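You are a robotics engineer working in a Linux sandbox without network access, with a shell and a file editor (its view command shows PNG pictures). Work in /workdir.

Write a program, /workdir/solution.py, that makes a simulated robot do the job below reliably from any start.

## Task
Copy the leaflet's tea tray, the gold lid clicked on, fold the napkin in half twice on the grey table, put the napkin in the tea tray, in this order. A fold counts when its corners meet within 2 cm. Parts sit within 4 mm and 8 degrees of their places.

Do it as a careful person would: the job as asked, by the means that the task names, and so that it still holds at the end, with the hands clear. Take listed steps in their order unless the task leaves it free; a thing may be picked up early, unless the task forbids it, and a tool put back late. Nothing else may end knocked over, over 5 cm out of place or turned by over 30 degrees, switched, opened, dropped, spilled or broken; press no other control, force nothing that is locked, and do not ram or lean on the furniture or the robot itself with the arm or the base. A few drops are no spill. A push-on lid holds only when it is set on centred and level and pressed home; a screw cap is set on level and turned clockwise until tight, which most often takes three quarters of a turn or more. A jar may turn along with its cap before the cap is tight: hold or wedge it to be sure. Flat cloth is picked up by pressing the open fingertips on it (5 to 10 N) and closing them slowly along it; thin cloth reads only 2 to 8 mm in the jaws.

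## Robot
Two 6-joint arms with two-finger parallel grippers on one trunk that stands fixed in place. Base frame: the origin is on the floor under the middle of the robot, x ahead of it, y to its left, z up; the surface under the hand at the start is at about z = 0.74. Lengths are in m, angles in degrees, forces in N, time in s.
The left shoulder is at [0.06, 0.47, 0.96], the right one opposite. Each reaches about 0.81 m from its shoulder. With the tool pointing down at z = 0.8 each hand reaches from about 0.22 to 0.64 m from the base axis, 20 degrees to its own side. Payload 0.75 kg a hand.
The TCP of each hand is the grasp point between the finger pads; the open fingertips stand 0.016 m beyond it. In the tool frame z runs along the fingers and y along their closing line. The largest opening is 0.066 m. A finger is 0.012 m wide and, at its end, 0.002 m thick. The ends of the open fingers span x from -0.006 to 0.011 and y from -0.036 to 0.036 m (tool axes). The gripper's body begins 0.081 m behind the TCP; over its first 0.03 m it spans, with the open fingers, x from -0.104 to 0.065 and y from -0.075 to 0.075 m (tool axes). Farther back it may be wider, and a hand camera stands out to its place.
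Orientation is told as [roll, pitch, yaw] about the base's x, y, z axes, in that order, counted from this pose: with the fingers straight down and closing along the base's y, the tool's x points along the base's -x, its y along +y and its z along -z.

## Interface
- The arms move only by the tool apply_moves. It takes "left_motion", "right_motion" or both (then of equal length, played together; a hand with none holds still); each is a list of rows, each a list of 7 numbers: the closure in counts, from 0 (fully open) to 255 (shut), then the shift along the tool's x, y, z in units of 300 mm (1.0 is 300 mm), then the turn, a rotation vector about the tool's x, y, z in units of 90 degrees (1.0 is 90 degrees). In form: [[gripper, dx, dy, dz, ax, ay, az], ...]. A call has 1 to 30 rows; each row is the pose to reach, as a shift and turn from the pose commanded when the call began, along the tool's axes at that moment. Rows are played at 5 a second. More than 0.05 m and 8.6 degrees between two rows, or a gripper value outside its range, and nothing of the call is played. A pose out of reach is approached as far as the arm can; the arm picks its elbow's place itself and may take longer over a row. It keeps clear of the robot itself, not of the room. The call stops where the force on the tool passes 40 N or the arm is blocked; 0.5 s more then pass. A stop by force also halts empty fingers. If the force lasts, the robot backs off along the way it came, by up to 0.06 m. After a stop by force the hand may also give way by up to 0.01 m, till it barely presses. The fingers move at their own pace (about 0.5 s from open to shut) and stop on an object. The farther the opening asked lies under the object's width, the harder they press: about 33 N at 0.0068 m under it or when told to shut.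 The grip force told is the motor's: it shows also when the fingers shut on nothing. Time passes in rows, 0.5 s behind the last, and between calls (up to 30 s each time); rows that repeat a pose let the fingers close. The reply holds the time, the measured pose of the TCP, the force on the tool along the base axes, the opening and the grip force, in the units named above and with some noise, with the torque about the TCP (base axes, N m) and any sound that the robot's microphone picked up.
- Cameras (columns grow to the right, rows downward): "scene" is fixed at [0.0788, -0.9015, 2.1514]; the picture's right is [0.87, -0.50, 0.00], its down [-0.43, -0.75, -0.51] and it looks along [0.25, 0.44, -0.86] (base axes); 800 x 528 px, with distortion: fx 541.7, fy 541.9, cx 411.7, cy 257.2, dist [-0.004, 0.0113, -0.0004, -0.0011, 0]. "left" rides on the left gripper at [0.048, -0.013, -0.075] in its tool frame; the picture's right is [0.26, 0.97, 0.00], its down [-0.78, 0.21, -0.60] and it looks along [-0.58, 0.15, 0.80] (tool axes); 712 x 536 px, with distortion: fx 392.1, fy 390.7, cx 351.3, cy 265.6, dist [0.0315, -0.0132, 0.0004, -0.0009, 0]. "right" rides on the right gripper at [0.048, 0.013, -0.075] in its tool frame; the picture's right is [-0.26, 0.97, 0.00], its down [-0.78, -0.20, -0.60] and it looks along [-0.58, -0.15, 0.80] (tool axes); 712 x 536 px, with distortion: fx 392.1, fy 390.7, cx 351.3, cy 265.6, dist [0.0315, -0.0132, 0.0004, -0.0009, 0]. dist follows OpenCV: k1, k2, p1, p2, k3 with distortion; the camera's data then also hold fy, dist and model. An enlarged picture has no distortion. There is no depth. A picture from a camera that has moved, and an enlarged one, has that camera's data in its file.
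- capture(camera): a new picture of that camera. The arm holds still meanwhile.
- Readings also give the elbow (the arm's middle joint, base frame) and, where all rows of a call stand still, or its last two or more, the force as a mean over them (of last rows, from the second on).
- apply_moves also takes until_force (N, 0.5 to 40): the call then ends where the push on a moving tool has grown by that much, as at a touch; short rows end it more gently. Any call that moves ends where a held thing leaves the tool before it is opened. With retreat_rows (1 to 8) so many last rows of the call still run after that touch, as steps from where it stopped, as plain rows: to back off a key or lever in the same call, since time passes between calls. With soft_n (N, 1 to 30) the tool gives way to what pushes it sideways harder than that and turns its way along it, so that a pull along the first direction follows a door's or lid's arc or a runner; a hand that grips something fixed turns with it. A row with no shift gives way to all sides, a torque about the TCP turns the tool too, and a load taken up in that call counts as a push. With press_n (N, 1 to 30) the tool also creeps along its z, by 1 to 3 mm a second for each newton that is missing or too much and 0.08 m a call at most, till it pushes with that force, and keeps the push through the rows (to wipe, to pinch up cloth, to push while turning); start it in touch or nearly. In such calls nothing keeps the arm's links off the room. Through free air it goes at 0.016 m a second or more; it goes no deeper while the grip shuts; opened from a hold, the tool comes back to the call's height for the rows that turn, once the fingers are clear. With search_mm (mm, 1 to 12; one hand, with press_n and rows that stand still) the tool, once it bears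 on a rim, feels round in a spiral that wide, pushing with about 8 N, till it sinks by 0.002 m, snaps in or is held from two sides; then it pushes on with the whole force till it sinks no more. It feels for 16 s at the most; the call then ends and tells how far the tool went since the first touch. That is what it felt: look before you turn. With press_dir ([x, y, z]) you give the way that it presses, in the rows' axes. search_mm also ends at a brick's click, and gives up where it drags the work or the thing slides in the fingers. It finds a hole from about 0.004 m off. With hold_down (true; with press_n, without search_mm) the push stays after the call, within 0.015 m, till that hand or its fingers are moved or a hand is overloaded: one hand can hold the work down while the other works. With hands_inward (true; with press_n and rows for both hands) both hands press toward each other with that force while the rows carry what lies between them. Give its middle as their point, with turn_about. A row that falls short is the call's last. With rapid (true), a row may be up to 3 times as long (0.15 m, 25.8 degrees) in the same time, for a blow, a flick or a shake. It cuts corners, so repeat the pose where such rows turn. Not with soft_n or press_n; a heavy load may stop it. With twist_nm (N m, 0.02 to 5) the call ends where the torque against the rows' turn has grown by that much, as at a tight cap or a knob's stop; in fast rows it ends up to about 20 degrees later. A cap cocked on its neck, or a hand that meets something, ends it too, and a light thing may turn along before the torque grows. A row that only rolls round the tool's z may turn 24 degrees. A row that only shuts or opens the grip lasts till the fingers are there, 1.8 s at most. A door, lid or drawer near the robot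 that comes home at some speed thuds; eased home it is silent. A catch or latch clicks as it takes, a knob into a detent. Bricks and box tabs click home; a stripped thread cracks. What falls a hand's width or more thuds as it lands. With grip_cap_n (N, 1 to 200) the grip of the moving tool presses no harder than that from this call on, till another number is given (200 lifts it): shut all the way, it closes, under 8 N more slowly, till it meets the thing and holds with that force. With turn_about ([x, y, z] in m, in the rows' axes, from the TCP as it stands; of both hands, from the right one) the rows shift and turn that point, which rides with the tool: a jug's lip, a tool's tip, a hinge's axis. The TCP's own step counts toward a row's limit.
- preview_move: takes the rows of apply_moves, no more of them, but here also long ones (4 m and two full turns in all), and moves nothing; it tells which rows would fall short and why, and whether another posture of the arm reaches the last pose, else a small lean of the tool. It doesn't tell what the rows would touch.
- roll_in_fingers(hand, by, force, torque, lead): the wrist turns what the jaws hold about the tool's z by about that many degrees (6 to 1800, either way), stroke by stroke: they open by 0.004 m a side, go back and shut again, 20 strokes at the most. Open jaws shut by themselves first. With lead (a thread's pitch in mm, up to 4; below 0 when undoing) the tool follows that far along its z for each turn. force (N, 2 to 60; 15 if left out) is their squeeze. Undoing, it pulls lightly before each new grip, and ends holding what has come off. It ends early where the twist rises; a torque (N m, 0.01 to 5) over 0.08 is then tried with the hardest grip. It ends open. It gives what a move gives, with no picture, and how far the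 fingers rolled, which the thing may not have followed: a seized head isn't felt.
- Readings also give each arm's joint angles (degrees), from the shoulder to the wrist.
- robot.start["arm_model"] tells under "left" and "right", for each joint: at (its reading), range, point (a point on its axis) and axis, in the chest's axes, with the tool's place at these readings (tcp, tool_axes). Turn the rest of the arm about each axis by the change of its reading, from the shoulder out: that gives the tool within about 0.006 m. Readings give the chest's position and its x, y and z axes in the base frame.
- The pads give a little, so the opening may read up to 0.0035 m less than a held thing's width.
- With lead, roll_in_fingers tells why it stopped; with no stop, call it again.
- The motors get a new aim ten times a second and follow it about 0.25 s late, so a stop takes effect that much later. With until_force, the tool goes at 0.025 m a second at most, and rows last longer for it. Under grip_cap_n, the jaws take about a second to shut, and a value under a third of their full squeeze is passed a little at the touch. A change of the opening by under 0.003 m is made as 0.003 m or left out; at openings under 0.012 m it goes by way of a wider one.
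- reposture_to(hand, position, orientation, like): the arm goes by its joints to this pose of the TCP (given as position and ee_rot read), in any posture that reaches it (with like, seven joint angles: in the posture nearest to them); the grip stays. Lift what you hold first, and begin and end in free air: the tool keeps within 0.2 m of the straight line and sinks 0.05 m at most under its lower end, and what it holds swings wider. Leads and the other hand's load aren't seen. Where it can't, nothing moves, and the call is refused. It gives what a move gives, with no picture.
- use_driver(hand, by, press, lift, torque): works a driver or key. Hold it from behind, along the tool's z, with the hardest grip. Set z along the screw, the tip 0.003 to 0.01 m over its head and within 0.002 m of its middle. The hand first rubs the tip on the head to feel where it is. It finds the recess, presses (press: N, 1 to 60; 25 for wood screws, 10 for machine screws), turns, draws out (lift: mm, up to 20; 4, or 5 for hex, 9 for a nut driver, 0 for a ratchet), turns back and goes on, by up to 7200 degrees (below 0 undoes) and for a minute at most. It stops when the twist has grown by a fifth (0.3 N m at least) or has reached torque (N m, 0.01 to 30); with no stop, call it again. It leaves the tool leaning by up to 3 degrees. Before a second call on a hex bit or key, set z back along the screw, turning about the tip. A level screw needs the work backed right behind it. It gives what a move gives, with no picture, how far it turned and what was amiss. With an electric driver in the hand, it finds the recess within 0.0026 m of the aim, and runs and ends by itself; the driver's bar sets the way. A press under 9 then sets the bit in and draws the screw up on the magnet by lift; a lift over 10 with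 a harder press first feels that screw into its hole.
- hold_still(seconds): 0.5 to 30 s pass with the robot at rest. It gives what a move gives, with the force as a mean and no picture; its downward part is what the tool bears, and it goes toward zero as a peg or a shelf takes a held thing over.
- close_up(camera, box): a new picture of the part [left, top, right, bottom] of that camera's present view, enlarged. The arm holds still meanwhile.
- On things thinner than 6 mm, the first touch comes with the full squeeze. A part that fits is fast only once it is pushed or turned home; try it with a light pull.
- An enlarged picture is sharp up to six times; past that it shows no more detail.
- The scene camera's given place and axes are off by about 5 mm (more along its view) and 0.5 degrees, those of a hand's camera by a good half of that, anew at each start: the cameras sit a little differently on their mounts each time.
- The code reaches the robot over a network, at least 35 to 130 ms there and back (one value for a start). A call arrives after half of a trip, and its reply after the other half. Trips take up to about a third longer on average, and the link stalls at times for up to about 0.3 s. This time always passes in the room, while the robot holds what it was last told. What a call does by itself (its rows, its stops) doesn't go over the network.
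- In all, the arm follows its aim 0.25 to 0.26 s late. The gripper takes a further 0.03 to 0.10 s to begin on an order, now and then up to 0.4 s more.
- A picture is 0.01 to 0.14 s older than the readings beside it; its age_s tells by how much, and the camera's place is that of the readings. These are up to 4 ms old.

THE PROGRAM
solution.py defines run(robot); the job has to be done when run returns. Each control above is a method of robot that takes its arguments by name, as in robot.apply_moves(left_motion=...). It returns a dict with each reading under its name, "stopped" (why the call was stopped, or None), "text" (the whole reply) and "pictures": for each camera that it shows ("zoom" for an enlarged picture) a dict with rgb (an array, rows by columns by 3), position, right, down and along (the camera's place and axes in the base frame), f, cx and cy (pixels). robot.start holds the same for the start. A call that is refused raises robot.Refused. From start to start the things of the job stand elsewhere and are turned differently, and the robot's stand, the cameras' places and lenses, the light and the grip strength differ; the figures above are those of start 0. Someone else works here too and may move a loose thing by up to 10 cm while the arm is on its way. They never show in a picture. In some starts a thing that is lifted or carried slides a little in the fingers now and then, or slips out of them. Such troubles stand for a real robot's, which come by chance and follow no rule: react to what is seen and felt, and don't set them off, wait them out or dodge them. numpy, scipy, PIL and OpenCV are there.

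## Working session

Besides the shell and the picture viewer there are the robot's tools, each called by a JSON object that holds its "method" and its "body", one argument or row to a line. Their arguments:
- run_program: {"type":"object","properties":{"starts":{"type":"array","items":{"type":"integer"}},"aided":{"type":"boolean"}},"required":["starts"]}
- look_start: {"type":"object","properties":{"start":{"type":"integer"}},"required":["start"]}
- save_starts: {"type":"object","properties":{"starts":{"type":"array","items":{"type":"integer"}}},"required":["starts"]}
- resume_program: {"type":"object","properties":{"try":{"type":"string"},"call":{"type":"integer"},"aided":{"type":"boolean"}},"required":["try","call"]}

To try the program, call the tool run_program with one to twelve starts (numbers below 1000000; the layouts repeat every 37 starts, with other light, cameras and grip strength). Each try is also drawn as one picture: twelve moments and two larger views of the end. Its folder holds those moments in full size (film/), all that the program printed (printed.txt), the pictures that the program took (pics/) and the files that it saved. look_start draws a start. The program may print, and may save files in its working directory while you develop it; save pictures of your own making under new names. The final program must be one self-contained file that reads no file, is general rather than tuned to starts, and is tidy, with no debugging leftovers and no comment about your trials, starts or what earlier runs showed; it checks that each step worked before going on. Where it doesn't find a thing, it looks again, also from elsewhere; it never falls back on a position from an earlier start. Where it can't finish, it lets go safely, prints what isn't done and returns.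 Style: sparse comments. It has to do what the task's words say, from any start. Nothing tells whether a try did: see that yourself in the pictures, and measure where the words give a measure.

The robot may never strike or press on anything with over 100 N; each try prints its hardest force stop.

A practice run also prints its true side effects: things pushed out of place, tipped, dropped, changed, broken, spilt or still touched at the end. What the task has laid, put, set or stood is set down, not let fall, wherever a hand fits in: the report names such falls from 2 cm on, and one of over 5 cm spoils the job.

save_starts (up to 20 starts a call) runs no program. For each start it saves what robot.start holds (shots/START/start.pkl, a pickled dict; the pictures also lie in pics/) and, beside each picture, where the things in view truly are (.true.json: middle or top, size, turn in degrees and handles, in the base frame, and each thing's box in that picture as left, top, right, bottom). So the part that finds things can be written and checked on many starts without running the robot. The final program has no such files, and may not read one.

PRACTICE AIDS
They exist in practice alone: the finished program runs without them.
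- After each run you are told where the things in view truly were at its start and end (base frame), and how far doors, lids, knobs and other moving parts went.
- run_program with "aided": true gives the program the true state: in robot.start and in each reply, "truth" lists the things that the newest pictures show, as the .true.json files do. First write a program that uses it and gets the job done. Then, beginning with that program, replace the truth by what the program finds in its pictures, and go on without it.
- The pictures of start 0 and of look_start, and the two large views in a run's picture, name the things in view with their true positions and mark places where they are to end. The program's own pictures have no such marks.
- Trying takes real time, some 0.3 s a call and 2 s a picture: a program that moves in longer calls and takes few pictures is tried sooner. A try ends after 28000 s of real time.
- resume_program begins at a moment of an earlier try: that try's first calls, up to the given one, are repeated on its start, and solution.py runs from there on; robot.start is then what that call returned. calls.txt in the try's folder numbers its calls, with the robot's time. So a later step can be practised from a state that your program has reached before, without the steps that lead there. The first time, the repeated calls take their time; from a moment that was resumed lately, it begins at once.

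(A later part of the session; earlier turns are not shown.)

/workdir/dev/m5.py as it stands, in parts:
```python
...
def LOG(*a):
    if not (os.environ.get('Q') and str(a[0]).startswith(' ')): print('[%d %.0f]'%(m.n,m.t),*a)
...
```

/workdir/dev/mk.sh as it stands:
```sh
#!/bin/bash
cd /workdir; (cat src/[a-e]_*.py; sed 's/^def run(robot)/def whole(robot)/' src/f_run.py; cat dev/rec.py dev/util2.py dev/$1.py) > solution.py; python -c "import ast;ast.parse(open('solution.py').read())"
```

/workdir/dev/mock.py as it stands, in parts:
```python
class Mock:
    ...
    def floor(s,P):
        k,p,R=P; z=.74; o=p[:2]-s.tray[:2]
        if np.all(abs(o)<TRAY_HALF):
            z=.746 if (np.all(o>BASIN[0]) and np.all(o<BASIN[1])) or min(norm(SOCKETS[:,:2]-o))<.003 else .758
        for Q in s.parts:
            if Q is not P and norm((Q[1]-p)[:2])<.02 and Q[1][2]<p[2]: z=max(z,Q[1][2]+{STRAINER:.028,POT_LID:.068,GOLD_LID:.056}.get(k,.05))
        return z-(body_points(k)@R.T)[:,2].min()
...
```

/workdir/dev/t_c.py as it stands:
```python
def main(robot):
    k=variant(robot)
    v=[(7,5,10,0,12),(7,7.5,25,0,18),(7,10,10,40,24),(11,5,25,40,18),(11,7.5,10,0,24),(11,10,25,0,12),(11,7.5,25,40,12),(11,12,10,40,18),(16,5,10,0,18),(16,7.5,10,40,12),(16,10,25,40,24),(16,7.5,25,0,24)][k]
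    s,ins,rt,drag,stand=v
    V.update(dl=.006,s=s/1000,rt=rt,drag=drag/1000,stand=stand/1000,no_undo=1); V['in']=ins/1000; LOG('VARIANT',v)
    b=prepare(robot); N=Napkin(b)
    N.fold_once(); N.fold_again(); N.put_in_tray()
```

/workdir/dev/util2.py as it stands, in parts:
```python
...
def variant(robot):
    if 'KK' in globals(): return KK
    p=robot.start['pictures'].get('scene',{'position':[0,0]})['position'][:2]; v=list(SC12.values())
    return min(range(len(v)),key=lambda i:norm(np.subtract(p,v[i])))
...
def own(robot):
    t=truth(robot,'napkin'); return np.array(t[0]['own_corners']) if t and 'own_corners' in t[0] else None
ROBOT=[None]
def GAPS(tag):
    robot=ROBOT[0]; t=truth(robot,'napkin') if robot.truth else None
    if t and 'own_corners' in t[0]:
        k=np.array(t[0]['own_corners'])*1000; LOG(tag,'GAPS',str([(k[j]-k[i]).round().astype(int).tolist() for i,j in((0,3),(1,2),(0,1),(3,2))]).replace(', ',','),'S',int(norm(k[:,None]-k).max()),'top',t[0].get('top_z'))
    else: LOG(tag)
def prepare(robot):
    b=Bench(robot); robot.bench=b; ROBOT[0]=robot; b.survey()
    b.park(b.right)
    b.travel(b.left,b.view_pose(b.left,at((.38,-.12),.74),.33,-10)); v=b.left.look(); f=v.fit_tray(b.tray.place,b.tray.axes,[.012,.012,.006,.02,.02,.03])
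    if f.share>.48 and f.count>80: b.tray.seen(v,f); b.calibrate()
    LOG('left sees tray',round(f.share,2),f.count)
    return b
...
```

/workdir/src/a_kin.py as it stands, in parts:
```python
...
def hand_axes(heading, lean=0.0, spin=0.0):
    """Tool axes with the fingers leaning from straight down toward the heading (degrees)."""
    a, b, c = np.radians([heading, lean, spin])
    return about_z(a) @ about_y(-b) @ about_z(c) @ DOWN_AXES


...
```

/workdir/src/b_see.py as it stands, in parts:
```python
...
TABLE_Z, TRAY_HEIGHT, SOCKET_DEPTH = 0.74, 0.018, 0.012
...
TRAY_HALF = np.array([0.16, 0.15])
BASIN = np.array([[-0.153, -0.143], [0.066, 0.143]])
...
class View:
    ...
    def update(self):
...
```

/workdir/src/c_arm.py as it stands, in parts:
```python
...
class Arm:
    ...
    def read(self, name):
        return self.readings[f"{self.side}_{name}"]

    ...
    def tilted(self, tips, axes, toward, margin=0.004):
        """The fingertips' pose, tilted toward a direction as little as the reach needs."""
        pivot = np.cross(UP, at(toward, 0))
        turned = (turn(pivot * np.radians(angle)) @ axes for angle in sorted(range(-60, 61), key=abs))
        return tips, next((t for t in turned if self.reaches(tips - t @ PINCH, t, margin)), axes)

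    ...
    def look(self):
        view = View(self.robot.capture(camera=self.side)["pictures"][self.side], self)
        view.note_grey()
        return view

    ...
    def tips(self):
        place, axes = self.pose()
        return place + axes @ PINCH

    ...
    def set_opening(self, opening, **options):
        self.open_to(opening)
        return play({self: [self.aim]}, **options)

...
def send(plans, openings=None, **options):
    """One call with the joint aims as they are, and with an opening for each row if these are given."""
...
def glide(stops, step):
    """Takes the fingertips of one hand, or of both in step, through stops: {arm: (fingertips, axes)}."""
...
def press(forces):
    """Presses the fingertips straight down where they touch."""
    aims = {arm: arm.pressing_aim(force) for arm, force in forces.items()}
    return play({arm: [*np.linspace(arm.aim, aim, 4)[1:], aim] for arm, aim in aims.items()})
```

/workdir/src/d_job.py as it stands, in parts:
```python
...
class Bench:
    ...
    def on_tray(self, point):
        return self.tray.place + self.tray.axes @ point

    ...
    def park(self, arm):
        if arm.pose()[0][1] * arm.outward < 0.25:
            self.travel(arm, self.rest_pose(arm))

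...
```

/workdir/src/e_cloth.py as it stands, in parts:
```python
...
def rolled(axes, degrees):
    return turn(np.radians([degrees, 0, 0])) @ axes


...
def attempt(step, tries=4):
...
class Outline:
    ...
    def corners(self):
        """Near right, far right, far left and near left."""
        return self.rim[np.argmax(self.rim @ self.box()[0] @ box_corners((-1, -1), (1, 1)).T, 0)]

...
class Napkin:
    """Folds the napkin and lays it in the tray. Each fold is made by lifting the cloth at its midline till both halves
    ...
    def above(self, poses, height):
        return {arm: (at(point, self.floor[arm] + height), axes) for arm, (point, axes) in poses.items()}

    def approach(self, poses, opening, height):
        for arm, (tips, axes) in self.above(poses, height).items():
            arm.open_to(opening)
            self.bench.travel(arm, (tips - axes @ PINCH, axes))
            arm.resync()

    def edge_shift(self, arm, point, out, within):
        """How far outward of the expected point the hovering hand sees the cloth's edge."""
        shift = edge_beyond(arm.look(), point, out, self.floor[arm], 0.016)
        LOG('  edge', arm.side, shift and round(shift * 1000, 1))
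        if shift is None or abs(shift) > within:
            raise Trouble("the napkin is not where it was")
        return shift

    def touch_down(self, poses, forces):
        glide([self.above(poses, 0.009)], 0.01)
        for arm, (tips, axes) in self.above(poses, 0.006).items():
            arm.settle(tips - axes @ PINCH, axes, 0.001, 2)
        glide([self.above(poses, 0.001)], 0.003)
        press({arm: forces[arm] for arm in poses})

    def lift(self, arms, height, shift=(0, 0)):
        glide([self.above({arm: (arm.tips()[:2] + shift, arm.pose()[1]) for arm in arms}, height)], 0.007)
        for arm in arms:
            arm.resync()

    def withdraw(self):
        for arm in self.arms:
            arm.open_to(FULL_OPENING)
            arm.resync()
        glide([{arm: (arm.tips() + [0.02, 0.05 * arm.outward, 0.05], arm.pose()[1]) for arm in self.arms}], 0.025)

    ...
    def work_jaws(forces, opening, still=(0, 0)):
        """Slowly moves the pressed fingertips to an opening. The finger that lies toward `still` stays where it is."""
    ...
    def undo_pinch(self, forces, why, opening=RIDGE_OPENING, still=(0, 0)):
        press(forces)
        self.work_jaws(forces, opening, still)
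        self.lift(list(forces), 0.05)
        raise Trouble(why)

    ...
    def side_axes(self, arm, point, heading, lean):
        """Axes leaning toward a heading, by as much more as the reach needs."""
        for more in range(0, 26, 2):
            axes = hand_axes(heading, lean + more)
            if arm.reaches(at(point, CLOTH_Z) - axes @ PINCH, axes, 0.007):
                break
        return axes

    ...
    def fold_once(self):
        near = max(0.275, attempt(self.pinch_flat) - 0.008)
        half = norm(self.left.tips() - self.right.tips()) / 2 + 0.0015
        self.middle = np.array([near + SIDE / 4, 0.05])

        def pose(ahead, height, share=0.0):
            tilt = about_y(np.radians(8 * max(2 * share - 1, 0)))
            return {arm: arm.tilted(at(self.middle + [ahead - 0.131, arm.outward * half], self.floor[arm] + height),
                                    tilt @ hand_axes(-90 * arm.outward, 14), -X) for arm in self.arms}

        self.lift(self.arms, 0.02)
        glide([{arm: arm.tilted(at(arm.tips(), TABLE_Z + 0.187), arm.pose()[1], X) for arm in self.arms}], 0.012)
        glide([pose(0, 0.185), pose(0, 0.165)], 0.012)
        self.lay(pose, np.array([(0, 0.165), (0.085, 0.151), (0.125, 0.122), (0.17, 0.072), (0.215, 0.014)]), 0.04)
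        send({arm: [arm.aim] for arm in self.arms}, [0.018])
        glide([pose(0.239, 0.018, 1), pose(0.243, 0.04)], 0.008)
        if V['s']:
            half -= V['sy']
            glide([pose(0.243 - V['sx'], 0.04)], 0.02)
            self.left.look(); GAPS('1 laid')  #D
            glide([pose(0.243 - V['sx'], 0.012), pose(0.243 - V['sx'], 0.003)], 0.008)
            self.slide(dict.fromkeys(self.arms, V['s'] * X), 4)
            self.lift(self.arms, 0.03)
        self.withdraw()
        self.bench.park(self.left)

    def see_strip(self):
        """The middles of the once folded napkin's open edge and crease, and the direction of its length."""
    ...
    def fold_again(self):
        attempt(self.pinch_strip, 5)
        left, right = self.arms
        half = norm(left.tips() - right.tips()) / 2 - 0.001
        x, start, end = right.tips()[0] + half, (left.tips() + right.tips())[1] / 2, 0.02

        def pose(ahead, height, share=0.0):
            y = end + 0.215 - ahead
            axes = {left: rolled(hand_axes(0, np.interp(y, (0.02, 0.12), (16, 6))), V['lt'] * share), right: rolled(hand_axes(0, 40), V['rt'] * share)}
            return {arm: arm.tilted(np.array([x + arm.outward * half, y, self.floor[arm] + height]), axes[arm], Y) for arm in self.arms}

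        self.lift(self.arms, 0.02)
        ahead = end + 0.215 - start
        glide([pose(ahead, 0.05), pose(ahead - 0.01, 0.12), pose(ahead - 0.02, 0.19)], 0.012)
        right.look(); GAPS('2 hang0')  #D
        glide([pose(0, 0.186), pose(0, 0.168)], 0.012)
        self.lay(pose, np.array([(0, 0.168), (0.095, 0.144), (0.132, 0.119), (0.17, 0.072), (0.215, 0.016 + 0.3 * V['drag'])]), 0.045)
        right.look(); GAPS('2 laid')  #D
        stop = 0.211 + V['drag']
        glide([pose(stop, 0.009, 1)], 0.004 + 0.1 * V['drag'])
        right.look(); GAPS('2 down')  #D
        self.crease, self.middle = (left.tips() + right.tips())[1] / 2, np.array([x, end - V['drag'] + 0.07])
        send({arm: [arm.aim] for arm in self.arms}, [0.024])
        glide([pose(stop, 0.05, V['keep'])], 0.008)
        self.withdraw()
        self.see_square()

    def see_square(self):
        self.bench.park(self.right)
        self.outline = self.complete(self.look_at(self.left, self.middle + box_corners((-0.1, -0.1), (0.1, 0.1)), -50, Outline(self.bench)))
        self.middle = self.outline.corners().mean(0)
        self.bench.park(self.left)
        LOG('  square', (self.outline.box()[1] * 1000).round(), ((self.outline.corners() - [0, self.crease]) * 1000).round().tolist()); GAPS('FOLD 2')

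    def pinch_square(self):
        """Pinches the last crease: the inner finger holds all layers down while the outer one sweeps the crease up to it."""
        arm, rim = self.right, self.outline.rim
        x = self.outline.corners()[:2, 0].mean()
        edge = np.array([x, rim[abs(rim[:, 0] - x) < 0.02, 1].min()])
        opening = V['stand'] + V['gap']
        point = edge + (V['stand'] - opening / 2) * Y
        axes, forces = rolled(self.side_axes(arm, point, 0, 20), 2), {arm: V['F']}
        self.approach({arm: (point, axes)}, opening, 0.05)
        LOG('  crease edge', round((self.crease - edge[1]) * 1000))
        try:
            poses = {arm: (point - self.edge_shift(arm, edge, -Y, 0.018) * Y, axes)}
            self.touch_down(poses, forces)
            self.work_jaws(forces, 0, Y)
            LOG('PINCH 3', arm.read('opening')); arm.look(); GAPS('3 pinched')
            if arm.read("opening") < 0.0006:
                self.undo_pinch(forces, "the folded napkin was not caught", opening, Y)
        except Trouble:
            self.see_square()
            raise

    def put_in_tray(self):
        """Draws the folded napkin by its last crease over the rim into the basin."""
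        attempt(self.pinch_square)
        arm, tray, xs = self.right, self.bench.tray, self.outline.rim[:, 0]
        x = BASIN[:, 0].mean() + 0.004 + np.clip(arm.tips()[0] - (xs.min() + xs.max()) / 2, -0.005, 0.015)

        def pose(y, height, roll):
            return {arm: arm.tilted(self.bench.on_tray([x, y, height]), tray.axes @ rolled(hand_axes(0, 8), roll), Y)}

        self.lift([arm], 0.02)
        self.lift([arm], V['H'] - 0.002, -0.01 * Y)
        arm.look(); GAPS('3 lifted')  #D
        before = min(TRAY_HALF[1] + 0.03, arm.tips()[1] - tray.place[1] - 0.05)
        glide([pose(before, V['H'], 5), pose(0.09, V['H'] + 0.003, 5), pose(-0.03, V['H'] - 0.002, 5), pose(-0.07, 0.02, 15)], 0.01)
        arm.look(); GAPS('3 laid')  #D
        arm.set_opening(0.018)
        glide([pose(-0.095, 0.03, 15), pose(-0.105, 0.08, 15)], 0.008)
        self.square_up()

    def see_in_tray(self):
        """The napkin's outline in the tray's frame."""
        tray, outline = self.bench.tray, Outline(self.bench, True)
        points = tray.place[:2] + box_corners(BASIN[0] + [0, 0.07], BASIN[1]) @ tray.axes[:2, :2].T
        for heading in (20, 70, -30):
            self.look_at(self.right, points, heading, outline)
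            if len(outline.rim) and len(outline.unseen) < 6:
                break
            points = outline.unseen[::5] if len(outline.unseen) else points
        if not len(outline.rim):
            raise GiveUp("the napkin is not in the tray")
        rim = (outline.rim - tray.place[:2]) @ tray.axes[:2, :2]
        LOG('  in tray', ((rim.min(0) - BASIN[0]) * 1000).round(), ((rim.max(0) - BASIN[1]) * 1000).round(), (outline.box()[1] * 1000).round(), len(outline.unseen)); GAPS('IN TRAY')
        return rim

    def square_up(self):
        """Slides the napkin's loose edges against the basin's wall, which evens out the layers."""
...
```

```bash
cd /workdir; cp -r src dev/old/src_0115; python - <<'E'
import re
p='src/e_cloth.py'; s=open(p).read()
old=s[s.index("        send({arm: [arm.aim] for arm in self.arms}, [0.018])\n        glide([pose(0.239"):s.index("        self.withdraw()\n        self.bench.park(self.left)\n\n    def see_strip")]
new='''        stop = 0.215 + V['drag1']
        if V['drag1']:
            glide([pose(stop, V['h1'])], 0.005)
        send({arm: [arm.aim] for arm in self.arms}, [0.018])
        self.left.look(); GAPS('1 open'); LOG('  z', [round((a.tips()[2] - self.floor[a]) * 1000, 1) for a in self.arms])  #D
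        for more in (0.008, 0.016, 0.024, 0.032, 0.042):
            glide([pose(stop + more, V['wipe'], 1)], 0.005)
            self.left.look(); GAPS(f'1 wipe {more}')  #D
            if M() < V['m']: break  #D
        LOG('  z', [round((a.tips()[2] - self.floor[a]) * 1000, 1) for a in self.arms])
        glide([pose(stop + more, 0.04)], 0.008)
        V['in'] += max(0, -M() / 1000)  #D
'''
s=s.replace(old,new)
old=s[s.index("    def pinch_square(self):"):s.index("    def see_in_tray(self):")]
new='''    def pinch_square(self):
        """Pinches the last crease: the inner finger holds all layers down while the outer one sweeps the crease up to it."""
        arm, rim = self.right, self.outline.rim
        x = self.outline.corners()[:2, 0].mean()
        edge = np.array([x, rim[abs(rim[:, 0] - x) < 0.02, 1].min()])
        if V['mode'] == 'X':
            opening, point, still = V['gap'], edge + V['stand'] * Y, (0, 0)
            axes = self.side_axes(arm, point, 90, 12)
        else:
            opening, still = V['stand'] + V['gap'], Y
            point = edge + (V['stand'] - opening / 2) * Y
            axes = rolled(self.side_axes(arm, point, 0, 20), 2)
        forces = {arm: V['F']}
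        self.approach({arm: (point - 0.012 * Y * (V['mode'] == 'X'), axes)}, opening, 0.05)
        LOG('  crease edge', round((self.crease - edge[1]) * 1000))
        try:
            point = point - self.edge_shift(arm, edge, -Y, 0.018) * Y
            poses = {arm: (point, axes)}
            if V['back']:
                glide([self.above({arm: (point - V['back'] * Y, axes)}, height) for height in (0.04, 0.016)] + [self.above(poses, 0.009)], 0.006)
            else:
                glide([self.above(poses, 0.04)], 0.01)
            self.touch_down(poses, forces)
            arm.look(); GAPS('3 pressed')  #D
            self.work_jaws(forces, 0, still)
            LOG('PINCH 3', arm.read('opening')); arm.look(); GAPS('3 pinched')
            if arm.read("opening") < 0.0006:
                self.undo_pinch(forces, "the folded napkin was not caught", opening, still)
        except Trouble:
            self.see_square()
            raise

    def put_in_tray(self):
        """Draws the folded napkin by its last crease over the rim into the basin."""
        attempt(self.pinch_square)
        arm, tray, xs = self.right, self.bench.tray, self.outline.rim[:, 0]
        x = BASIN[:, 0].mean() + 0.004 + np.clip(arm.tips()[0] - (xs.min() + xs.max()) / 2, -0.005, 0.015)

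        def pose(y, height, roll):
            axes = hand_axes(90, 8) if V['mode'] == 'X' else rolled(hand_axes(0, 8), roll)
            return {arm: arm.tilted(self.bench.on_tray([x, y, height]), tray.axes @ axes, Y)}

        self.lift([arm], 0.02)
        self.lift([arm], V['H'] - 0.002, -0.01 * Y)
        arm.look(); GAPS('3 lifted')  #D
        before = min(TRAY_HALF[1] + 0.03, arm.tips()[1] - tray.place[1] - 0.05)
        glide([pose(before, V['H'], 5)], 0.01)
        arm.look(); GAPS('3 before')  #D
        glide([pose(0.09, V['H'] + 0.003, 5), pose(-0.03, V['H'] - 0.002, 5), pose(-0.07, 0.02, 15)], 0.01)
        arm.look(); GAPS('3 laid')  #D
        if V['mode'] == 'X':
            glide([pose(-0.075, 0.009, 0)], 0.004)
            press({arm: 5})
            self.work_jaws({arm: 5}, min(V['gap'] + 0.01, 0.064))
            self.floor[arm] = TABLE_Z + 0.008
            self.lift([arm], 0.06)
        else:
            arm.set_opening(0.018)
            glide([pose(-0.075, 0.05, 15), pose(-0.085, 0.08, 15)], 0.008)
        self.square_up()

'''
s=s.replace(old,new)
s=s.replace("glide([pose(stop, 0.009, 1)], 0.004 + 0.1 * V['drag'])","glide([pose(stop - 0.015, V['h2'] + 0.002, 1), pose(stop, V['h2'], 1)], 0.008)")
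open(p,'w').write(s)
p='dev/util2.py'; s=open(p).read()
s=s[:s.index("V=dict(")]+'''def M():
    k=own(ROBOT[0]) if ROBOT[0].truth else None
    return 4 if k is None else 500*(k[3,0]-k[0,0]+k[2,0]-k[1,0])
V=dict(li=.016,dl=.006,dr=.001,F=9,H=.033,lt=10,rt=10,stand=.038,gap=.02,wx=.086,push=.014,drag=.04,keep=0,drag1=0,h1=.005,wipe=.018,m=-1,mode='P',back=0,h2=.009); V['in']=.008
'''
open(p,'w').write(s)
open('dev/t_c.py','w').write('''def main(robot):
    k=variant(robot)
    f1=[(0,14,3,0),(0,14,5,-3),(0,14,7,0),(0,14,9,-3),(0,14,12,0),(0,14,5,0),(12,5,3,0),(12,5,5,-3),(12,5,7,0),(12,5,10,0),(12,2,3,-3),(12,2,6,0)][k]
    f2=[(40,9),(40,4),(55,6)][k%3]
    f3=[('X',12,30,0),('P',22,20,22),('X',20,30,0),('P',50,14,0),('X',12,50,0),('P',30,22,30),('X',20,50,0),('P',15,20,25),('X',28,40,0),('P',50,14,0),('X',16,40,0),('P',35,20,22)][k]
    V.update(drag1=f1[0]/1000,h1=f1[1]/1000,wipe=f1[2]/1000,m=f1[3]+1,drag=f2[0]/1000,h2=f2[1]/1000,mode=f3[0],stand=f3[1]/1000,gap=f3[2]/1000,back=f3[3]/1000,no_undo=1); LOG('VARIANT',(f1,f2,f3)); LOG('DL',V['dl']*1000)
    b=prepare(robot); N=Napkin(b)
    N.fold_once(); N.fold_again(); N.put_in_tray()
''')
E
dev/mk.sh t_c; for k in 0 1 8 11; do K=$k Q=1 timeout 280 python dev/m5.py 49 t_c 2>&1 | tail -n 5 & done; wait
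```

```text
[107 227] 3 before
[109 234] 3 laid
[117 249] IN TRAY
[127 268] IN TRAY
real 40 sim 268 calls 127 
[107 230] 3 before
[109 236] 3 laid
[115 247] IN TRAY
[125 266] IN TRAY
real 40 sim 266 calls 125 
[106 222] 3 before
[108 229] 3 laid
[116 243] IN TRAY
[126 262] IN TRAY
real 43 sim 262 calls 126 
[106 225] 3 before
[108 231] 3 laid
[114 242] IN TRAY
[124 261] IN TRAY
real 44 sim 261 calls 124 
```

{"method": "run_program", "body": {
  "starts": [12,49,86,123,160,197,234,271,308,345,382,419],
  "aided": true
}}

```text
start 12: the program ran to its end; ended at 291 s after 148 calls; force stops 0; side effects: none; picture: runs/053_start12/film.png
truly, at the start (base frame, m): small tea cup middle [0.302, 0.528, 0.767], turned -171.0 degrees; small tea cup middle [0.642, 0.343, 0.767], turned 64.0 degrees; honey pot middle [0.728, 0.306, 0.777], turned -121.0 degrees; honey pot lid middle [0.284, 0.393, 0.754], turned 155.0 degrees; tea caddy middle [0.428, 0.483, 0.773], turned 168.0 degrees; tea strainer middle [0.464, 0.576, 0.754], turned -94.0 degrees; caddy lid middle [0.5, 0.399, 0.748], turned -68.0 degrees; napkin middle [0.458, 0.088, 0.74], its own corners [[0.283, 0.267, 0.741], [0.283, -0.077, 0.741], [0.624, -0.084, 0.741], [0.625, 0.26, 0.741]], 100% lying open; grey table top [0.585, 0.06, 0.74], turned -90.0 degrees; tea tray top [0.396, -0.285, 0.746], turned -90.0 degrees; tea tray middle [0.44, -0.285, 0.749], turned -90.0 degrees
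truly, at the end (base frame, m): small tea cup middle [0.302, 0.528, 0.767], turned -171.0 degrees; small tea cup middle [0.642, 0.343, 0.767], turned 64.0 degrees; honey pot middle [0.728, 0.306, 0.777], turned -121.0 degrees; honey pot lid middle [0.284, 0.393, 0.754], turned 155.0 degrees; tea caddy middle [0.428, 0.483, 0.773], turned 168.0 degrees; tea strainer middle [0.464, 0.576, 0.754], turned -94.0 degrees; caddy lid middle [0.5, 0.399, 0.748], turned -68.0 degrees; napkin middle [0.395, -0.293, 0.749], its own corners [[0.33, -0.189, 0.749], [0.342, -0.199, 0.747], [0.348, -0.195, 0.747], [0.346, -0.186, 0.748]], 28% lying open; grey table top [0.585, 0.06, 0.74], turned -90.0 degrees; tea tray top [0.396, -0.285, 0.746], turned -90.0 degrees; tea tray middle [0.44, -0.285, 0.749], turned -90.0 degrees
the napkin is not where it was
the napkin is not where it was
the napkin is not where it was

start 49: the program ran to its end; ended at 289 s after 154 calls; force stops 0; side effects: none; picture: runs/053_start49/film.png
truly, at the start (base frame, m): small tea cup middle [0.302, 0.528, 0.767], turned -171.0 degrees; small tea cup middle [0.642, 0.343, 0.767], turned 64.0 degrees; honey pot middle [0.728, 0.306, 0.777], turned -121.0 degrees; honey pot lid middle [0.284, 0.393, 0.754], turned 155.0 degrees; tea caddy middle [0.428, 0.483, 0.773], turned 168.0 degrees; tea strainer middle [0.464, 0.576, 0.754], turned -94.0 degrees; caddy lid middle [0.5, 0.399, 0.748], turned -68.0 degrees; napkin middle [0.458, 0.088, 0.74], its own corners [[0.283, 0.267, 0.741], [0.283, -0.077, 0.741], [0.624, -0.084, 0.741], [0.625, 0.26, 0.741]], 100% lying open; grey table top [0.585, 0.06, 0.74], turned -90.0 degrees; tea tray top [0.396, -0.285, 0.746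], turned -90.0 degrees; tea tray middle [0.44, -0.285, 0.749], turned -90.0 degrees
truly, at the end (base frame, m): small tea cup middle [0.302, 0.528, 0.767], turned -171.0 degrees; small tea cup middle [0.642, 0.343, 0.767], turned 64.0 degrees; honey pot middle [0.728, 0.306, 0.777], turned -121.0 degrees; honey pot lid middle [0.284, 0.393, 0.754], turned 155.0 degrees; caddy lid middle [0.5, 0.399, 0.748], turned -68.0 degrees; napkin middle [0.393, -0.229, 0.751], its own corners [[0.325, -0.143, 0.75], [0.325, -0.149, 0.747], [0.326, -0.143, 0.747], [0.345, -0.143, 0.746]], 26% lying open; grey table top [0.585, 0.06, 0.74], turned -90.0 degrees; tea tray top [0.396, -0.285, 0.746], turned -90.0 degrees; tea tray middle [0.44, -0.285, 0.749], turned -90.0 degrees
the folded napkin was not caught
the folded napkin was not caught

start 86: the program ran to its end; ended at 247 s after 129 calls; force stops 0; side effects: none; picture: runs/053_start86/film.png
truly, at the start (base frame, m): small tea cup middle [0.302, 0.528, 0.767], turned -171.0 degrees; small tea cup middle [0.642, 0.343, 0.767], turned 64.0 degrees; honey pot middle [0.728, 0.306, 0.777], turned -121.0 degrees; honey pot lid middle [0.284, 0.393, 0.754], turned 155.0 degrees; tea caddy middle [0.428, 0.484, 0.773], turned 168.0 degrees; tea strainer middle [0.464, 0.576, 0.754], turned -94.0 degrees; caddy lid middle [0.5, 0.4, 0.748], turned -68.0 degrees; napkin middle [0.458, 0.088, 0.74], its own corners [[0.283, 0.267, 0.741], [0.283, -0.076, 0.741], [0.624, -0.083, 0.741], [0.624, 0.26, 0.741]], 100% lying open; grey table top [0.585, 0.06, 0.74], turned -90.0 degrees; tea tray top [0.397, -0.285, 0.746], turned -90.0 degrees; tea tray middle [0.44, -0.285, 0.749], turned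 -90.0 degrees
truly, at the end (base frame, m): small tea cup middle [0.302, 0.528, 0.767], turned -171.0 degrees; small tea cup middle [0.642, 0.343, 0.767], turned 64.0 degrees; honey pot middle [0.728, 0.306, 0.777], turned -121.0 degrees; honey pot lid middle [0.284, 0.393, 0.754], turned 155.0 degrees; tea caddy middle [0.428, 0.484, 0.773], turned 168.0 degrees; tea strainer middle [0.464, 0.576, 0.754], turned -94.0 degrees; caddy lid middle [0.5, 0.4, 0.748], turned -68.0 degrees; napkin middle [0.41, 0.055, 0.747], its own corners [[0.278, 0.108, 0.741], [0.305, 0.112, 0.741], [0.37, 0.163, 0.741], [0.435, 0.175, 0.741]], 33% lying open; grey table top [0.585, 0.06, 0.74], turned -90.0 degrees; tea tray top [0.438, -0.255, 0.746], turned -96.0 degrees; tea tray middle [0.481, -0.26, 0.749], turned -96.0 degrees; tea tray leaflet middle [0.783, -0.22, 0.873], turned -79.0 degrees

start 123: the program ran to its end; ended at 224 s after 120 calls; force stops 0; side effects: none; picture: runs/053_start123/film.png
truly, at the start (base frame, m): small tea cup middle [0.302, 0.528, 0.767], turned -171.0 degrees; small tea cup middle [0.642, 0.343, 0.767], turned 64.0 degrees; honey pot middle [0.728, 0.306, 0.777], turned -121.0 degrees; honey pot lid middle [0.284, 0.393, 0.754], turned 155.0 degrees; tea caddy middle [0.428, 0.483, 0.773], turned 168.0 degrees; tea strainer middle [0.464, 0.576, 0.754], turned -94.0 degrees; caddy lid middle [0.5, 0.399, 0.748], turned -68.0 degrees; napkin middle [0.458, 0.088, 0.74], its own corners [[0.283, 0.267, 0.741], [0.283, -0.077, 0.741], [0.624, -0.084, 0.741], [0.625, 0.26, 0.741]], 100% lying open; grey table top [0.585, 0.06, 0.74], turned -90.0 degrees; tea tray top [0.396, -0.285, 0.746], turned -90.0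 degrees; tea tray middle [0.44, -0.285, 0.749], turned -90.0 degrees
truly, at the end (base frame, m): small tea cup middle [0.302, 0.528, 0.767], turned -171.0 degrees; small tea cup middle [0.642, 0.343, 0.767], turned 64.0 degrees; honey pot middle [0.728, 0.306, 0.777], turned -121.0 degrees; honey pot lid middle [0.284, 0.393, 0.754], turned 155.0 degrees; tea caddy middle [0.428, 0.483, 0.773], turned 168.0 degrees; tea strainer middle [0.464, 0.576, 0.754], turned -94.0 degrees; caddy lid middle [0.5, 0.399, 0.748], turned -68.0 degrees; napkin middle [0.394, -0.227, 0.751], its own corners [[0.301, -0.158, 0.748], [0.305, -0.154, 0.747], [0.319, -0.144, 0.747], [0.317, -0.15, 0.748]], 25% lying open; grey table top [0.585, 0.06, 0.74], turned -90.0 degrees; tea tray top [0.396, -0.285, 0.746], turned -90.0 degrees; tea tray middle [0.44, -0.285, 0.749], turned -90.0 degrees

start 160: the program ran to its end; ended at 251 s after 135 calls; force stops 0; side effects: none; picture: runs/053_start160/film.png
truly, at the start (base frame, m): small tea cup middle [0.302, 0.528, 0.767], turned -171.0 degrees; small tea cup middle [0.642, 0.343, 0.767], turned 64.0 degrees; honey pot middle [0.728, 0.306, 0.777], turned -121.0 degrees; honey pot lid middle [0.284, 0.393, 0.754], turned 155.0 degrees; tea caddy middle [0.428, 0.484, 0.773], turned 168.0 degrees; tea strainer middle [0.464, 0.576, 0.754], turned -94.0 degrees; caddy lid middle [0.5, 0.4, 0.748], turned -68.0 degrees; napkin middle [0.458, 0.088, 0.74], its own corners [[0.283, 0.267, 0.741], [0.283, -0.076, 0.741], [0.624, -0.083, 0.741], [0.624, 0.26, 0.741]], 100% lying open; grey table top [0.585, 0.06, 0.74], turned -90.0 degrees; tea tray top [0.397, -0.285, 0.746], turned -90.0 degrees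; tea tray middle [0.44, -0.285, 0.749], turned -90.0 degrees
truly, at the end (base frame, m): small tea cup middle [0.302, 0.528, 0.767], turned -171.0 degrees; small tea cup middle [0.642, 0.343, 0.767], turned 64.0 degrees; honey pot middle [0.728, 0.306, 0.777], turned -121.0 degrees; honey pot lid middle [0.284, 0.393, 0.754], turned 155.0 degrees; tea caddy middle [0.428, 0.484, 0.773], turned 168.0 degrees; tea strainer middle [0.464, 0.576, 0.754], turned -94.0 degrees; caddy lid middle [0.5, 0.4, 0.748], turned -68.0 degrees; napkin middle [0.387, -0.235, 0.751], its own corners [[0.307, -0.191, 0.749], [0.306, -0.163, 0.747], [0.316, -0.149, 0.747], [0.309, -0.147, 0.748]], 26% lying open; grey table top [0.585, 0.06, 0.74], turned -90.0 degrees; tea tray top [0.397, -0.285, 0.746], turned -90.0 degrees; tea tray middle [0.44, -0.285, 0.749], turned -90.0 degrees

start 197: the program ran to its end; ended at 226 s after 121 calls; force stops 0; side effects: none; picture: runs/053_start197/film.png
truly, at the start (base frame, m): small tea cup middle [0.302, 0.528, 0.767], turned -171.0 degrees; small tea cup middle [0.642, 0.343, 0.767], turned 64.0 degrees; honey pot middle [0.728, 0.306, 0.777], turned -121.0 degrees; honey pot lid middle [0.284, 0.393, 0.754], turned 155.0 degrees; tea caddy middle [0.428, 0.484, 0.773], turned 168.0 degrees; tea strainer middle [0.464, 0.576, 0.754], turned -94.0 degrees; caddy lid middle [0.5, 0.4, 0.748], turned -68.0 degrees; napkin middle [0.458, 0.088, 0.74], its own corners [[0.283, 0.267, 0.741], [0.283, -0.076, 0.741], [0.624, -0.083, 0.741], [0.624, 0.26, 0.741]], 100% lying open; grey table top [0.585, 0.06, 0.74], turned -90.0 degrees; tea tray top [0.397, -0.285, 0.746], turned -90.0 degrees; tea tray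 middle [0.44, -0.285, 0.749], turned -90.0 degrees
truly, at the end (base frame, m): small tea cup middle [0.302, 0.528, 0.767], turned -171.0 degrees; small tea cup middle [0.642, 0.343, 0.767], turned 64.0 degrees; honey pot middle [0.728, 0.306, 0.777], turned -121.0 degrees; honey pot lid middle [0.284, 0.393, 0.754], turned 155.0 degrees; tea caddy middle [0.428, 0.484, 0.773], turned 168.0 degrees; tea strainer middle [0.464, 0.576, 0.754], turned -94.0 degrees; caddy lid middle [0.5, 0.4, 0.748], turned -68.0 degrees; napkin middle [0.398, -0.239, 0.749], its own corners [[0.301, -0.161, 0.747], [0.316, -0.173, 0.747], [0.325, -0.159, 0.747], [0.313, -0.155, 0.747]], 27% lying open; grey table top [0.585, 0.06, 0.74], turned -90.0 degrees; tea tray top [0.396, -0.285, 0.746], turned -90.0 degrees; tea tray middle [0.44, -0.285, 0.749], turned -90.0 degrees

start 234: the program ran to its end; ended at 236 s after 136 calls; force stops 0; side effects: none; picture: runs/053_start234/film.png
truly, at the start (base frame, m): small tea cup middle [0.302, 0.528, 0.767], turned -171.0 degrees; small tea cup middle [0.642, 0.343, 0.767], turned 64.0 degrees; honey pot middle [0.728, 0.306, 0.777], turned -121.0 degrees; honey pot lid middle [0.284, 0.393, 0.754], turned 155.0 degrees; tea caddy middle [0.428, 0.483, 0.773], turned 168.0 degrees; tea strainer middle [0.464, 0.576, 0.754], turned -94.0 degrees; caddy lid middle [0.5, 0.399, 0.748], turned -68.0 degrees; napkin middle [0.458, 0.088, 0.74], its own corners [[0.283, 0.267, 0.741], [0.283, -0.077, 0.741], [0.624, -0.084, 0.741], [0.625, 0.26, 0.741]], 100% lying open; grey table top [0.585, 0.06, 0.74], turned -90.0 degrees; tea tray top [0.396, -0.285, 0.746], turned -90.0 degrees; tea tray middle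 [0.44, -0.285, 0.749], turned -90.0 degrees
truly, at the end (base frame, m): small tea cup middle [0.302, 0.528, 0.767], turned -171.0 degrees; small tea cup middle [0.642, 0.343, 0.767], turned 64.0 degrees; honey pot middle [0.728, 0.306, 0.777], turned -121.0 degrees; honey pot lid middle [0.284, 0.393, 0.754], turned 155.0 degrees; tea caddy middle [0.428, 0.483, 0.773], turned 168.0 degrees; caddy lid middle [0.5, 0.399, 0.748], turned -68.0 degrees; napkin middle [0.393, -0.224, 0.75], its own corners [[0.293, -0.153, 0.753], [0.324, -0.144, 0.747], [0.329, -0.143, 0.746], [0.331, -0.143, 0.747]], 27% lying open; grey table top [0.585, 0.06, 0.74], turned -90.0 degrees; tea tray top [0.396, -0.285, 0.746], turned -90.0 degrees; tea tray middle [0.44, -0.285, 0.749], turned -90.0 degrees

start 271: the program ran to its end; ended at 348 s after 194 calls; force stops 0; side effects: none; picture: runs/053_start271/film.png
truly, at the start (base frame, m): small tea cup middle [0.302, 0.528, 0.767], turned -171.0 degrees; small tea cup middle [0.642, 0.343, 0.767], turned 64.0 degrees; honey pot middle [0.728, 0.306, 0.777], turned -121.0 degrees; honey pot lid middle [0.284, 0.393, 0.754], turned 155.0 degrees; tea caddy middle [0.428, 0.483, 0.773], turned 168.0 degrees; tea strainer middle [0.464, 0.576, 0.754], turned -94.0 degrees; caddy lid middle [0.5, 0.399, 0.748], turned -68.0 degrees; napkin middle [0.458, 0.088, 0.74], its own corners [[0.283, 0.267, 0.741], [0.283, -0.077, 0.741], [0.624, -0.084, 0.741], [0.625, 0.26, 0.741]], 100% lying open; grey table top [0.585, 0.06, 0.74], turned -90.0 degrees; tea tray top [0.396, -0.285, 0.746], turned -90.0 degrees; tea tray middle [0.44, -0.285, 0.749], turned -90.0 degrees
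truly, at the end (base frame, m): small tea cup middle [0.302, 0.528, 0.767], turned -171.0 degrees; small tea cup middle [0.642, 0.343, 0.767], turned 64.0 degrees; honey pot middle [0.728, 0.306, 0.777], turned -121.0 degrees; honey pot lid middle [0.284, 0.393, 0.754], turned 155.0 degrees; tea caddy middle [0.428, 0.483, 0.773], turned 168.0 degrees; tea strainer middle [0.464, 0.576, 0.754], turned -94.0 degrees; caddy lid middle [0.5, 0.399, 0.748], turned -68.0 degrees; napkin middle [0.399, 0.056, 0.744], its own corners [[0.305, 0.141, 0.741], [0.32, 0.123, 0.741], [0.323, 0.139, 0.741], [0.32, 0.139, 0.742]], 26% lying open; grey table top [0.585, 0.06, 0.74], turned -90.0 degrees; tea tray top [0.396, -0.285, 0.746], turned -90.0 degrees; tea tray middle [0.44, -0.285, 0.749], turned -90.0 degrees; tea tray leaflet middle [0.783, -0.22, 0.873], turned -79.0 degrees
the folded napkin was not caught
the folded napkin was not caught
the folded napkin was not caught
t):
  File "solution.py", line 1829, in run
    try: main(rec)
         ~~~~^^^^^
  File "solution.py", line 1875, in main
    N.fold_once(); N.fold_again(); N.put_in_tray()
                                   ~~~~~~~~~~~~~^^
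  File "solution.py", line 1738, in put_in_tray
    self.square_up()
    ~~~~~~~~~~~~~~^^
  File "solution.py", line 1757, in square_up
    arm, rim = self.right, self.see_in_tray()
                           ~~~~~~~~~~~~~~~~^^
  File "solution.py", line 1750, in see_in_tray
    raise GiveUp("the napkin is not in the tray")
<run_path>.GiveUp: the napkin is not in the tray

start 308: the program ran to its end; ended at 239 s after 129 calls; force stops 0; side effects: none; picture: runs/053_start308/film.png
truly, at the start (base frame, m): small tea cup middle [0.302, 0.528, 0.767], turned -171.0 degrees; small tea cup middle [0.642, 0.343, 0.767], turned 64.0 degrees; honey pot middle [0.728, 0.306, 0.777], turned -121.0 degrees; tea caddy middle [0.428, 0.483, 0.773], turned 168.0 degrees; tea strainer middle [0.464, 0.576, 0.754], turned -94.0 degrees; caddy lid middle [0.5, 0.399, 0.748], turned -68.0 degrees; napkin middle [0.458, 0.088, 0.74], its own corners [[0.283, 0.267, 0.741], [0.283, -0.077, 0.741], [0.624, -0.084, 0.741], [0.625, 0.26, 0.741]], 100% lying open; grey table top [0.585, 0.06, 0.74], turned -90.0 degrees; tea tray top [0.396, -0.285, 0.746], turned -90.0 degrees
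truly, at the end (base frame, m): small tea cup middle [0.302, 0.528, 0.767], turned -171.0 degrees; small tea cup middle [0.642, 0.343, 0.767], turned 64.0 degrees; honey pot middle [0.728, 0.306, 0.777], turned -121.0 degrees; honey pot lid middle [0.284, 0.393, 0.754], turned 155.0 degrees; tea caddy middle [0.428, 0.483, 0.773], turned 168.0 degrees; tea strainer middle [0.464, 0.576, 0.754], turned -94.0 degrees; caddy lid middle [0.5, 0.399, 0.748], turned -68.0 degrees; napkin middle [0.39, -0.228, 0.751], its own corners [[0.322, -0.154, 0.76], [0.323, -0.146, 0.747], [0.327, -0.143, 0.746], [0.325, -0.143, 0.747]], 27% lying open; grey table top [0.585, 0.06, 0.74], turned -90.0 degrees; tea tray top [0.396, -0.285, 0.746], turned -90.0 degrees; tea tray middle [0.44, -0.285, 0.749], turned -90.0 degrees

start 345: the program ran to its end; ended at 271 s after 143 calls; force stops 0; side effects: none; picture: runs/053_start345/film.png
truly, at the start (base frame, m): small tea cup middle [0.302, 0.528, 0.767], turned -171.0 degrees; small tea cup middle [0.642, 0.343, 0.767], turned 64.0 degrees; honey pot middle [0.728, 0.306, 0.777], turned -121.0 degrees; honey pot lid middle [0.284, 0.393, 0.754], turned 155.0 degrees; tea caddy middle [0.428, 0.483, 0.773], turned 168.0 degrees; tea strainer middle [0.464, 0.576, 0.754], turned -94.0 degrees; caddy lid middle [0.5, 0.399, 0.748], turned -68.0 degrees; napkin middle [0.458, 0.088, 0.74], its own corners [[0.283, 0.267, 0.741], [0.283, -0.077, 0.741], [0.624, -0.084, 0.741], [0.625, 0.26, 0.741]], 100% lying open; grey table top [0.585, 0.06, 0.74], turned -90.0 degrees; tea tray top [0.396, -0.285, 0.746], turned -90.0 degrees
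truly, at the end (base frame, m): small tea cup middle [0.302, 0.528, 0.767], turned -171.0 degrees; small tea cup middle [0.642, 0.343, 0.767], turned 64.0 degrees; honey pot middle [0.728, 0.306, 0.777], turned -121.0 degrees; honey pot lid middle [0.284, 0.393, 0.754], turned 155.0 degrees; tea caddy middle [0.428, 0.483, 0.773], turned 168.0 degrees; tea strainer middle [0.464, 0.576, 0.754], turned -94.0 degrees; caddy lid middle [0.5, 0.399, 0.748], turned -68.0 degrees; napkin middle [0.398, -0.221, 0.752], its own corners [[0.31, -0.143, 0.761], [0.317, -0.146, 0.747], [0.323, -0.143, 0.747], [0.331, -0.143, 0.748]], 25% lying open; grey table top [0.585, 0.06, 0.74], turned -90.0 degrees; tea tray top [0.396, -0.285, 0.746], turned -90.0 degrees; tea tray middle [0.44, -0.285, 0.749], turned -90.0 degrees

start 382: the program ran to its end; ended at 241 s after 129 calls; force stops 0; side effects: none; picture: runs/053_start382/film.png
truly, at the start (base frame, m): small tea cup middle [0.302, 0.528, 0.767], turned -171.0 degrees; small tea cup middle [0.642, 0.343, 0.767], turned 64.0 degrees; honey pot middle [0.728, 0.306, 0.777], turned -121.0 degrees; honey pot lid middle [0.284, 0.393, 0.754], turned 155.0 degrees; tea caddy middle [0.428, 0.483, 0.773], turned 168.0 degrees; tea strainer middle [0.464, 0.576, 0.754], turned -94.0 degrees; caddy lid middle [0.5, 0.399, 0.748], turned -68.0 degrees; napkin middle [0.458, 0.088, 0.74], its own corners [[0.283, 0.267, 0.741], [0.283, -0.077, 0.741], [0.624, -0.084, 0.741], [0.625, 0.26, 0.741]], 100% lying open; grey table top [0.585, 0.06, 0.74], turned -90.0 degrees; tea tray top [0.396, -0.285, 0.746], turned -90.0 degrees; tea tray middle [0.44, -0.285, 0.749], turned -90.0 degrees
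truly, at the end (base frame, m): small tea cup middle [0.302, 0.528, 0.767], turned -171.0 degrees; small tea cup middle [0.642, 0.343, 0.767], turned 64.0 degrees; honey pot middle [0.728, 0.306, 0.777], turned -121.0 degrees; honey pot lid middle [0.284, 0.393, 0.754], turned 155.0 degrees; tea caddy middle [0.428, 0.483, 0.773], turned 168.0 degrees; tea strainer middle [0.464, 0.576, 0.754], turned -94.0 degrees; caddy lid middle [0.5, 0.399, 0.748], turned -68.0 degrees; napkin middle [0.399, -0.22, 0.751], its own corners [[0.302, -0.143, 0.747], [0.322, -0.152, 0.747], [0.328, -0.144, 0.746], [0.326, -0.143, 0.747]], 24% lying open; grey table top [0.585, 0.06, 0.74], turned -90.0 degrees; tea tray top [0.396, -0.285, 0.746], turned -90.0 degrees; tea tray middle [0.44, -0.285, 0.749], turned -90.0 degrees
the napkin is not where it was

start 419: the program ran to its end; ended at 233 s after 128 calls; force stops 1, the hardest at 40 N; side effects: none; picture: runs/053_start419/film.png
truly, at the start (base frame, m): small tea cup middle [0.302, 0.528, 0.767], turned -171.0 degrees; small tea cup middle [0.642, 0.343, 0.767], turned 64.0 degrees; honey pot middle [0.728, 0.306, 0.777], turned -121.0 degrees; honey pot lid middle [0.284, 0.393, 0.754], turned 155.0 degrees; tea caddy middle [0.428, 0.483, 0.773], turned 168.0 degrees; tea strainer middle [0.464, 0.576, 0.754], turned -94.0 degrees; caddy lid middle [0.5, 0.399, 0.748], turned -68.0 degrees; napkin middle [0.458, 0.088, 0.74], its own corners [[0.283, 0.267, 0.741], [0.283, -0.077, 0.741], [0.624, -0.084, 0.741], [0.625, 0.26, 0.741]], 100% lying open; grey table top [0.585, 0.06, 0.74], turned -90.0 degrees; tea tray top [0.396, -0.285, 0.746], turned -90.0 degrees; tea tray middle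 [0.44, -0.285, 0.749], turned -90.0 degrees
truly, at the end (base frame, m): small tea cup middle [0.302, 0.528, 0.767], turned -171.0 degrees; small tea cup middle [0.642, 0.343, 0.767], turned 64.0 degrees; honey pot middle [0.728, 0.306, 0.777], turned -121.0 degrees; honey pot lid middle [0.284, 0.393, 0.754], turned 155.0 degrees; tea caddy middle [0.428, 0.483, 0.773], turned 168.0 degrees; tea strainer middle [0.464, 0.576, 0.754], turned -94.0 degrees; caddy lid middle [0.5, 0.399, 0.748], turned -68.0 degrees; napkin middle [0.394, -0.244, 0.751], its own corners [[0.318, -0.156, 0.75], [0.317, -0.165, 0.747], [0.325, -0.156, 0.748], [0.325, -0.16, 0.749]], 26% lying open; grey table top [0.585, 0.06, 0.74], turned -90.0 degrees; tea tray top [0.396, -0.286, 0.746], turned -90.0 degrees; tea tray middle [0.44, -0.286, 0.749], turned -90.0 degrees
```

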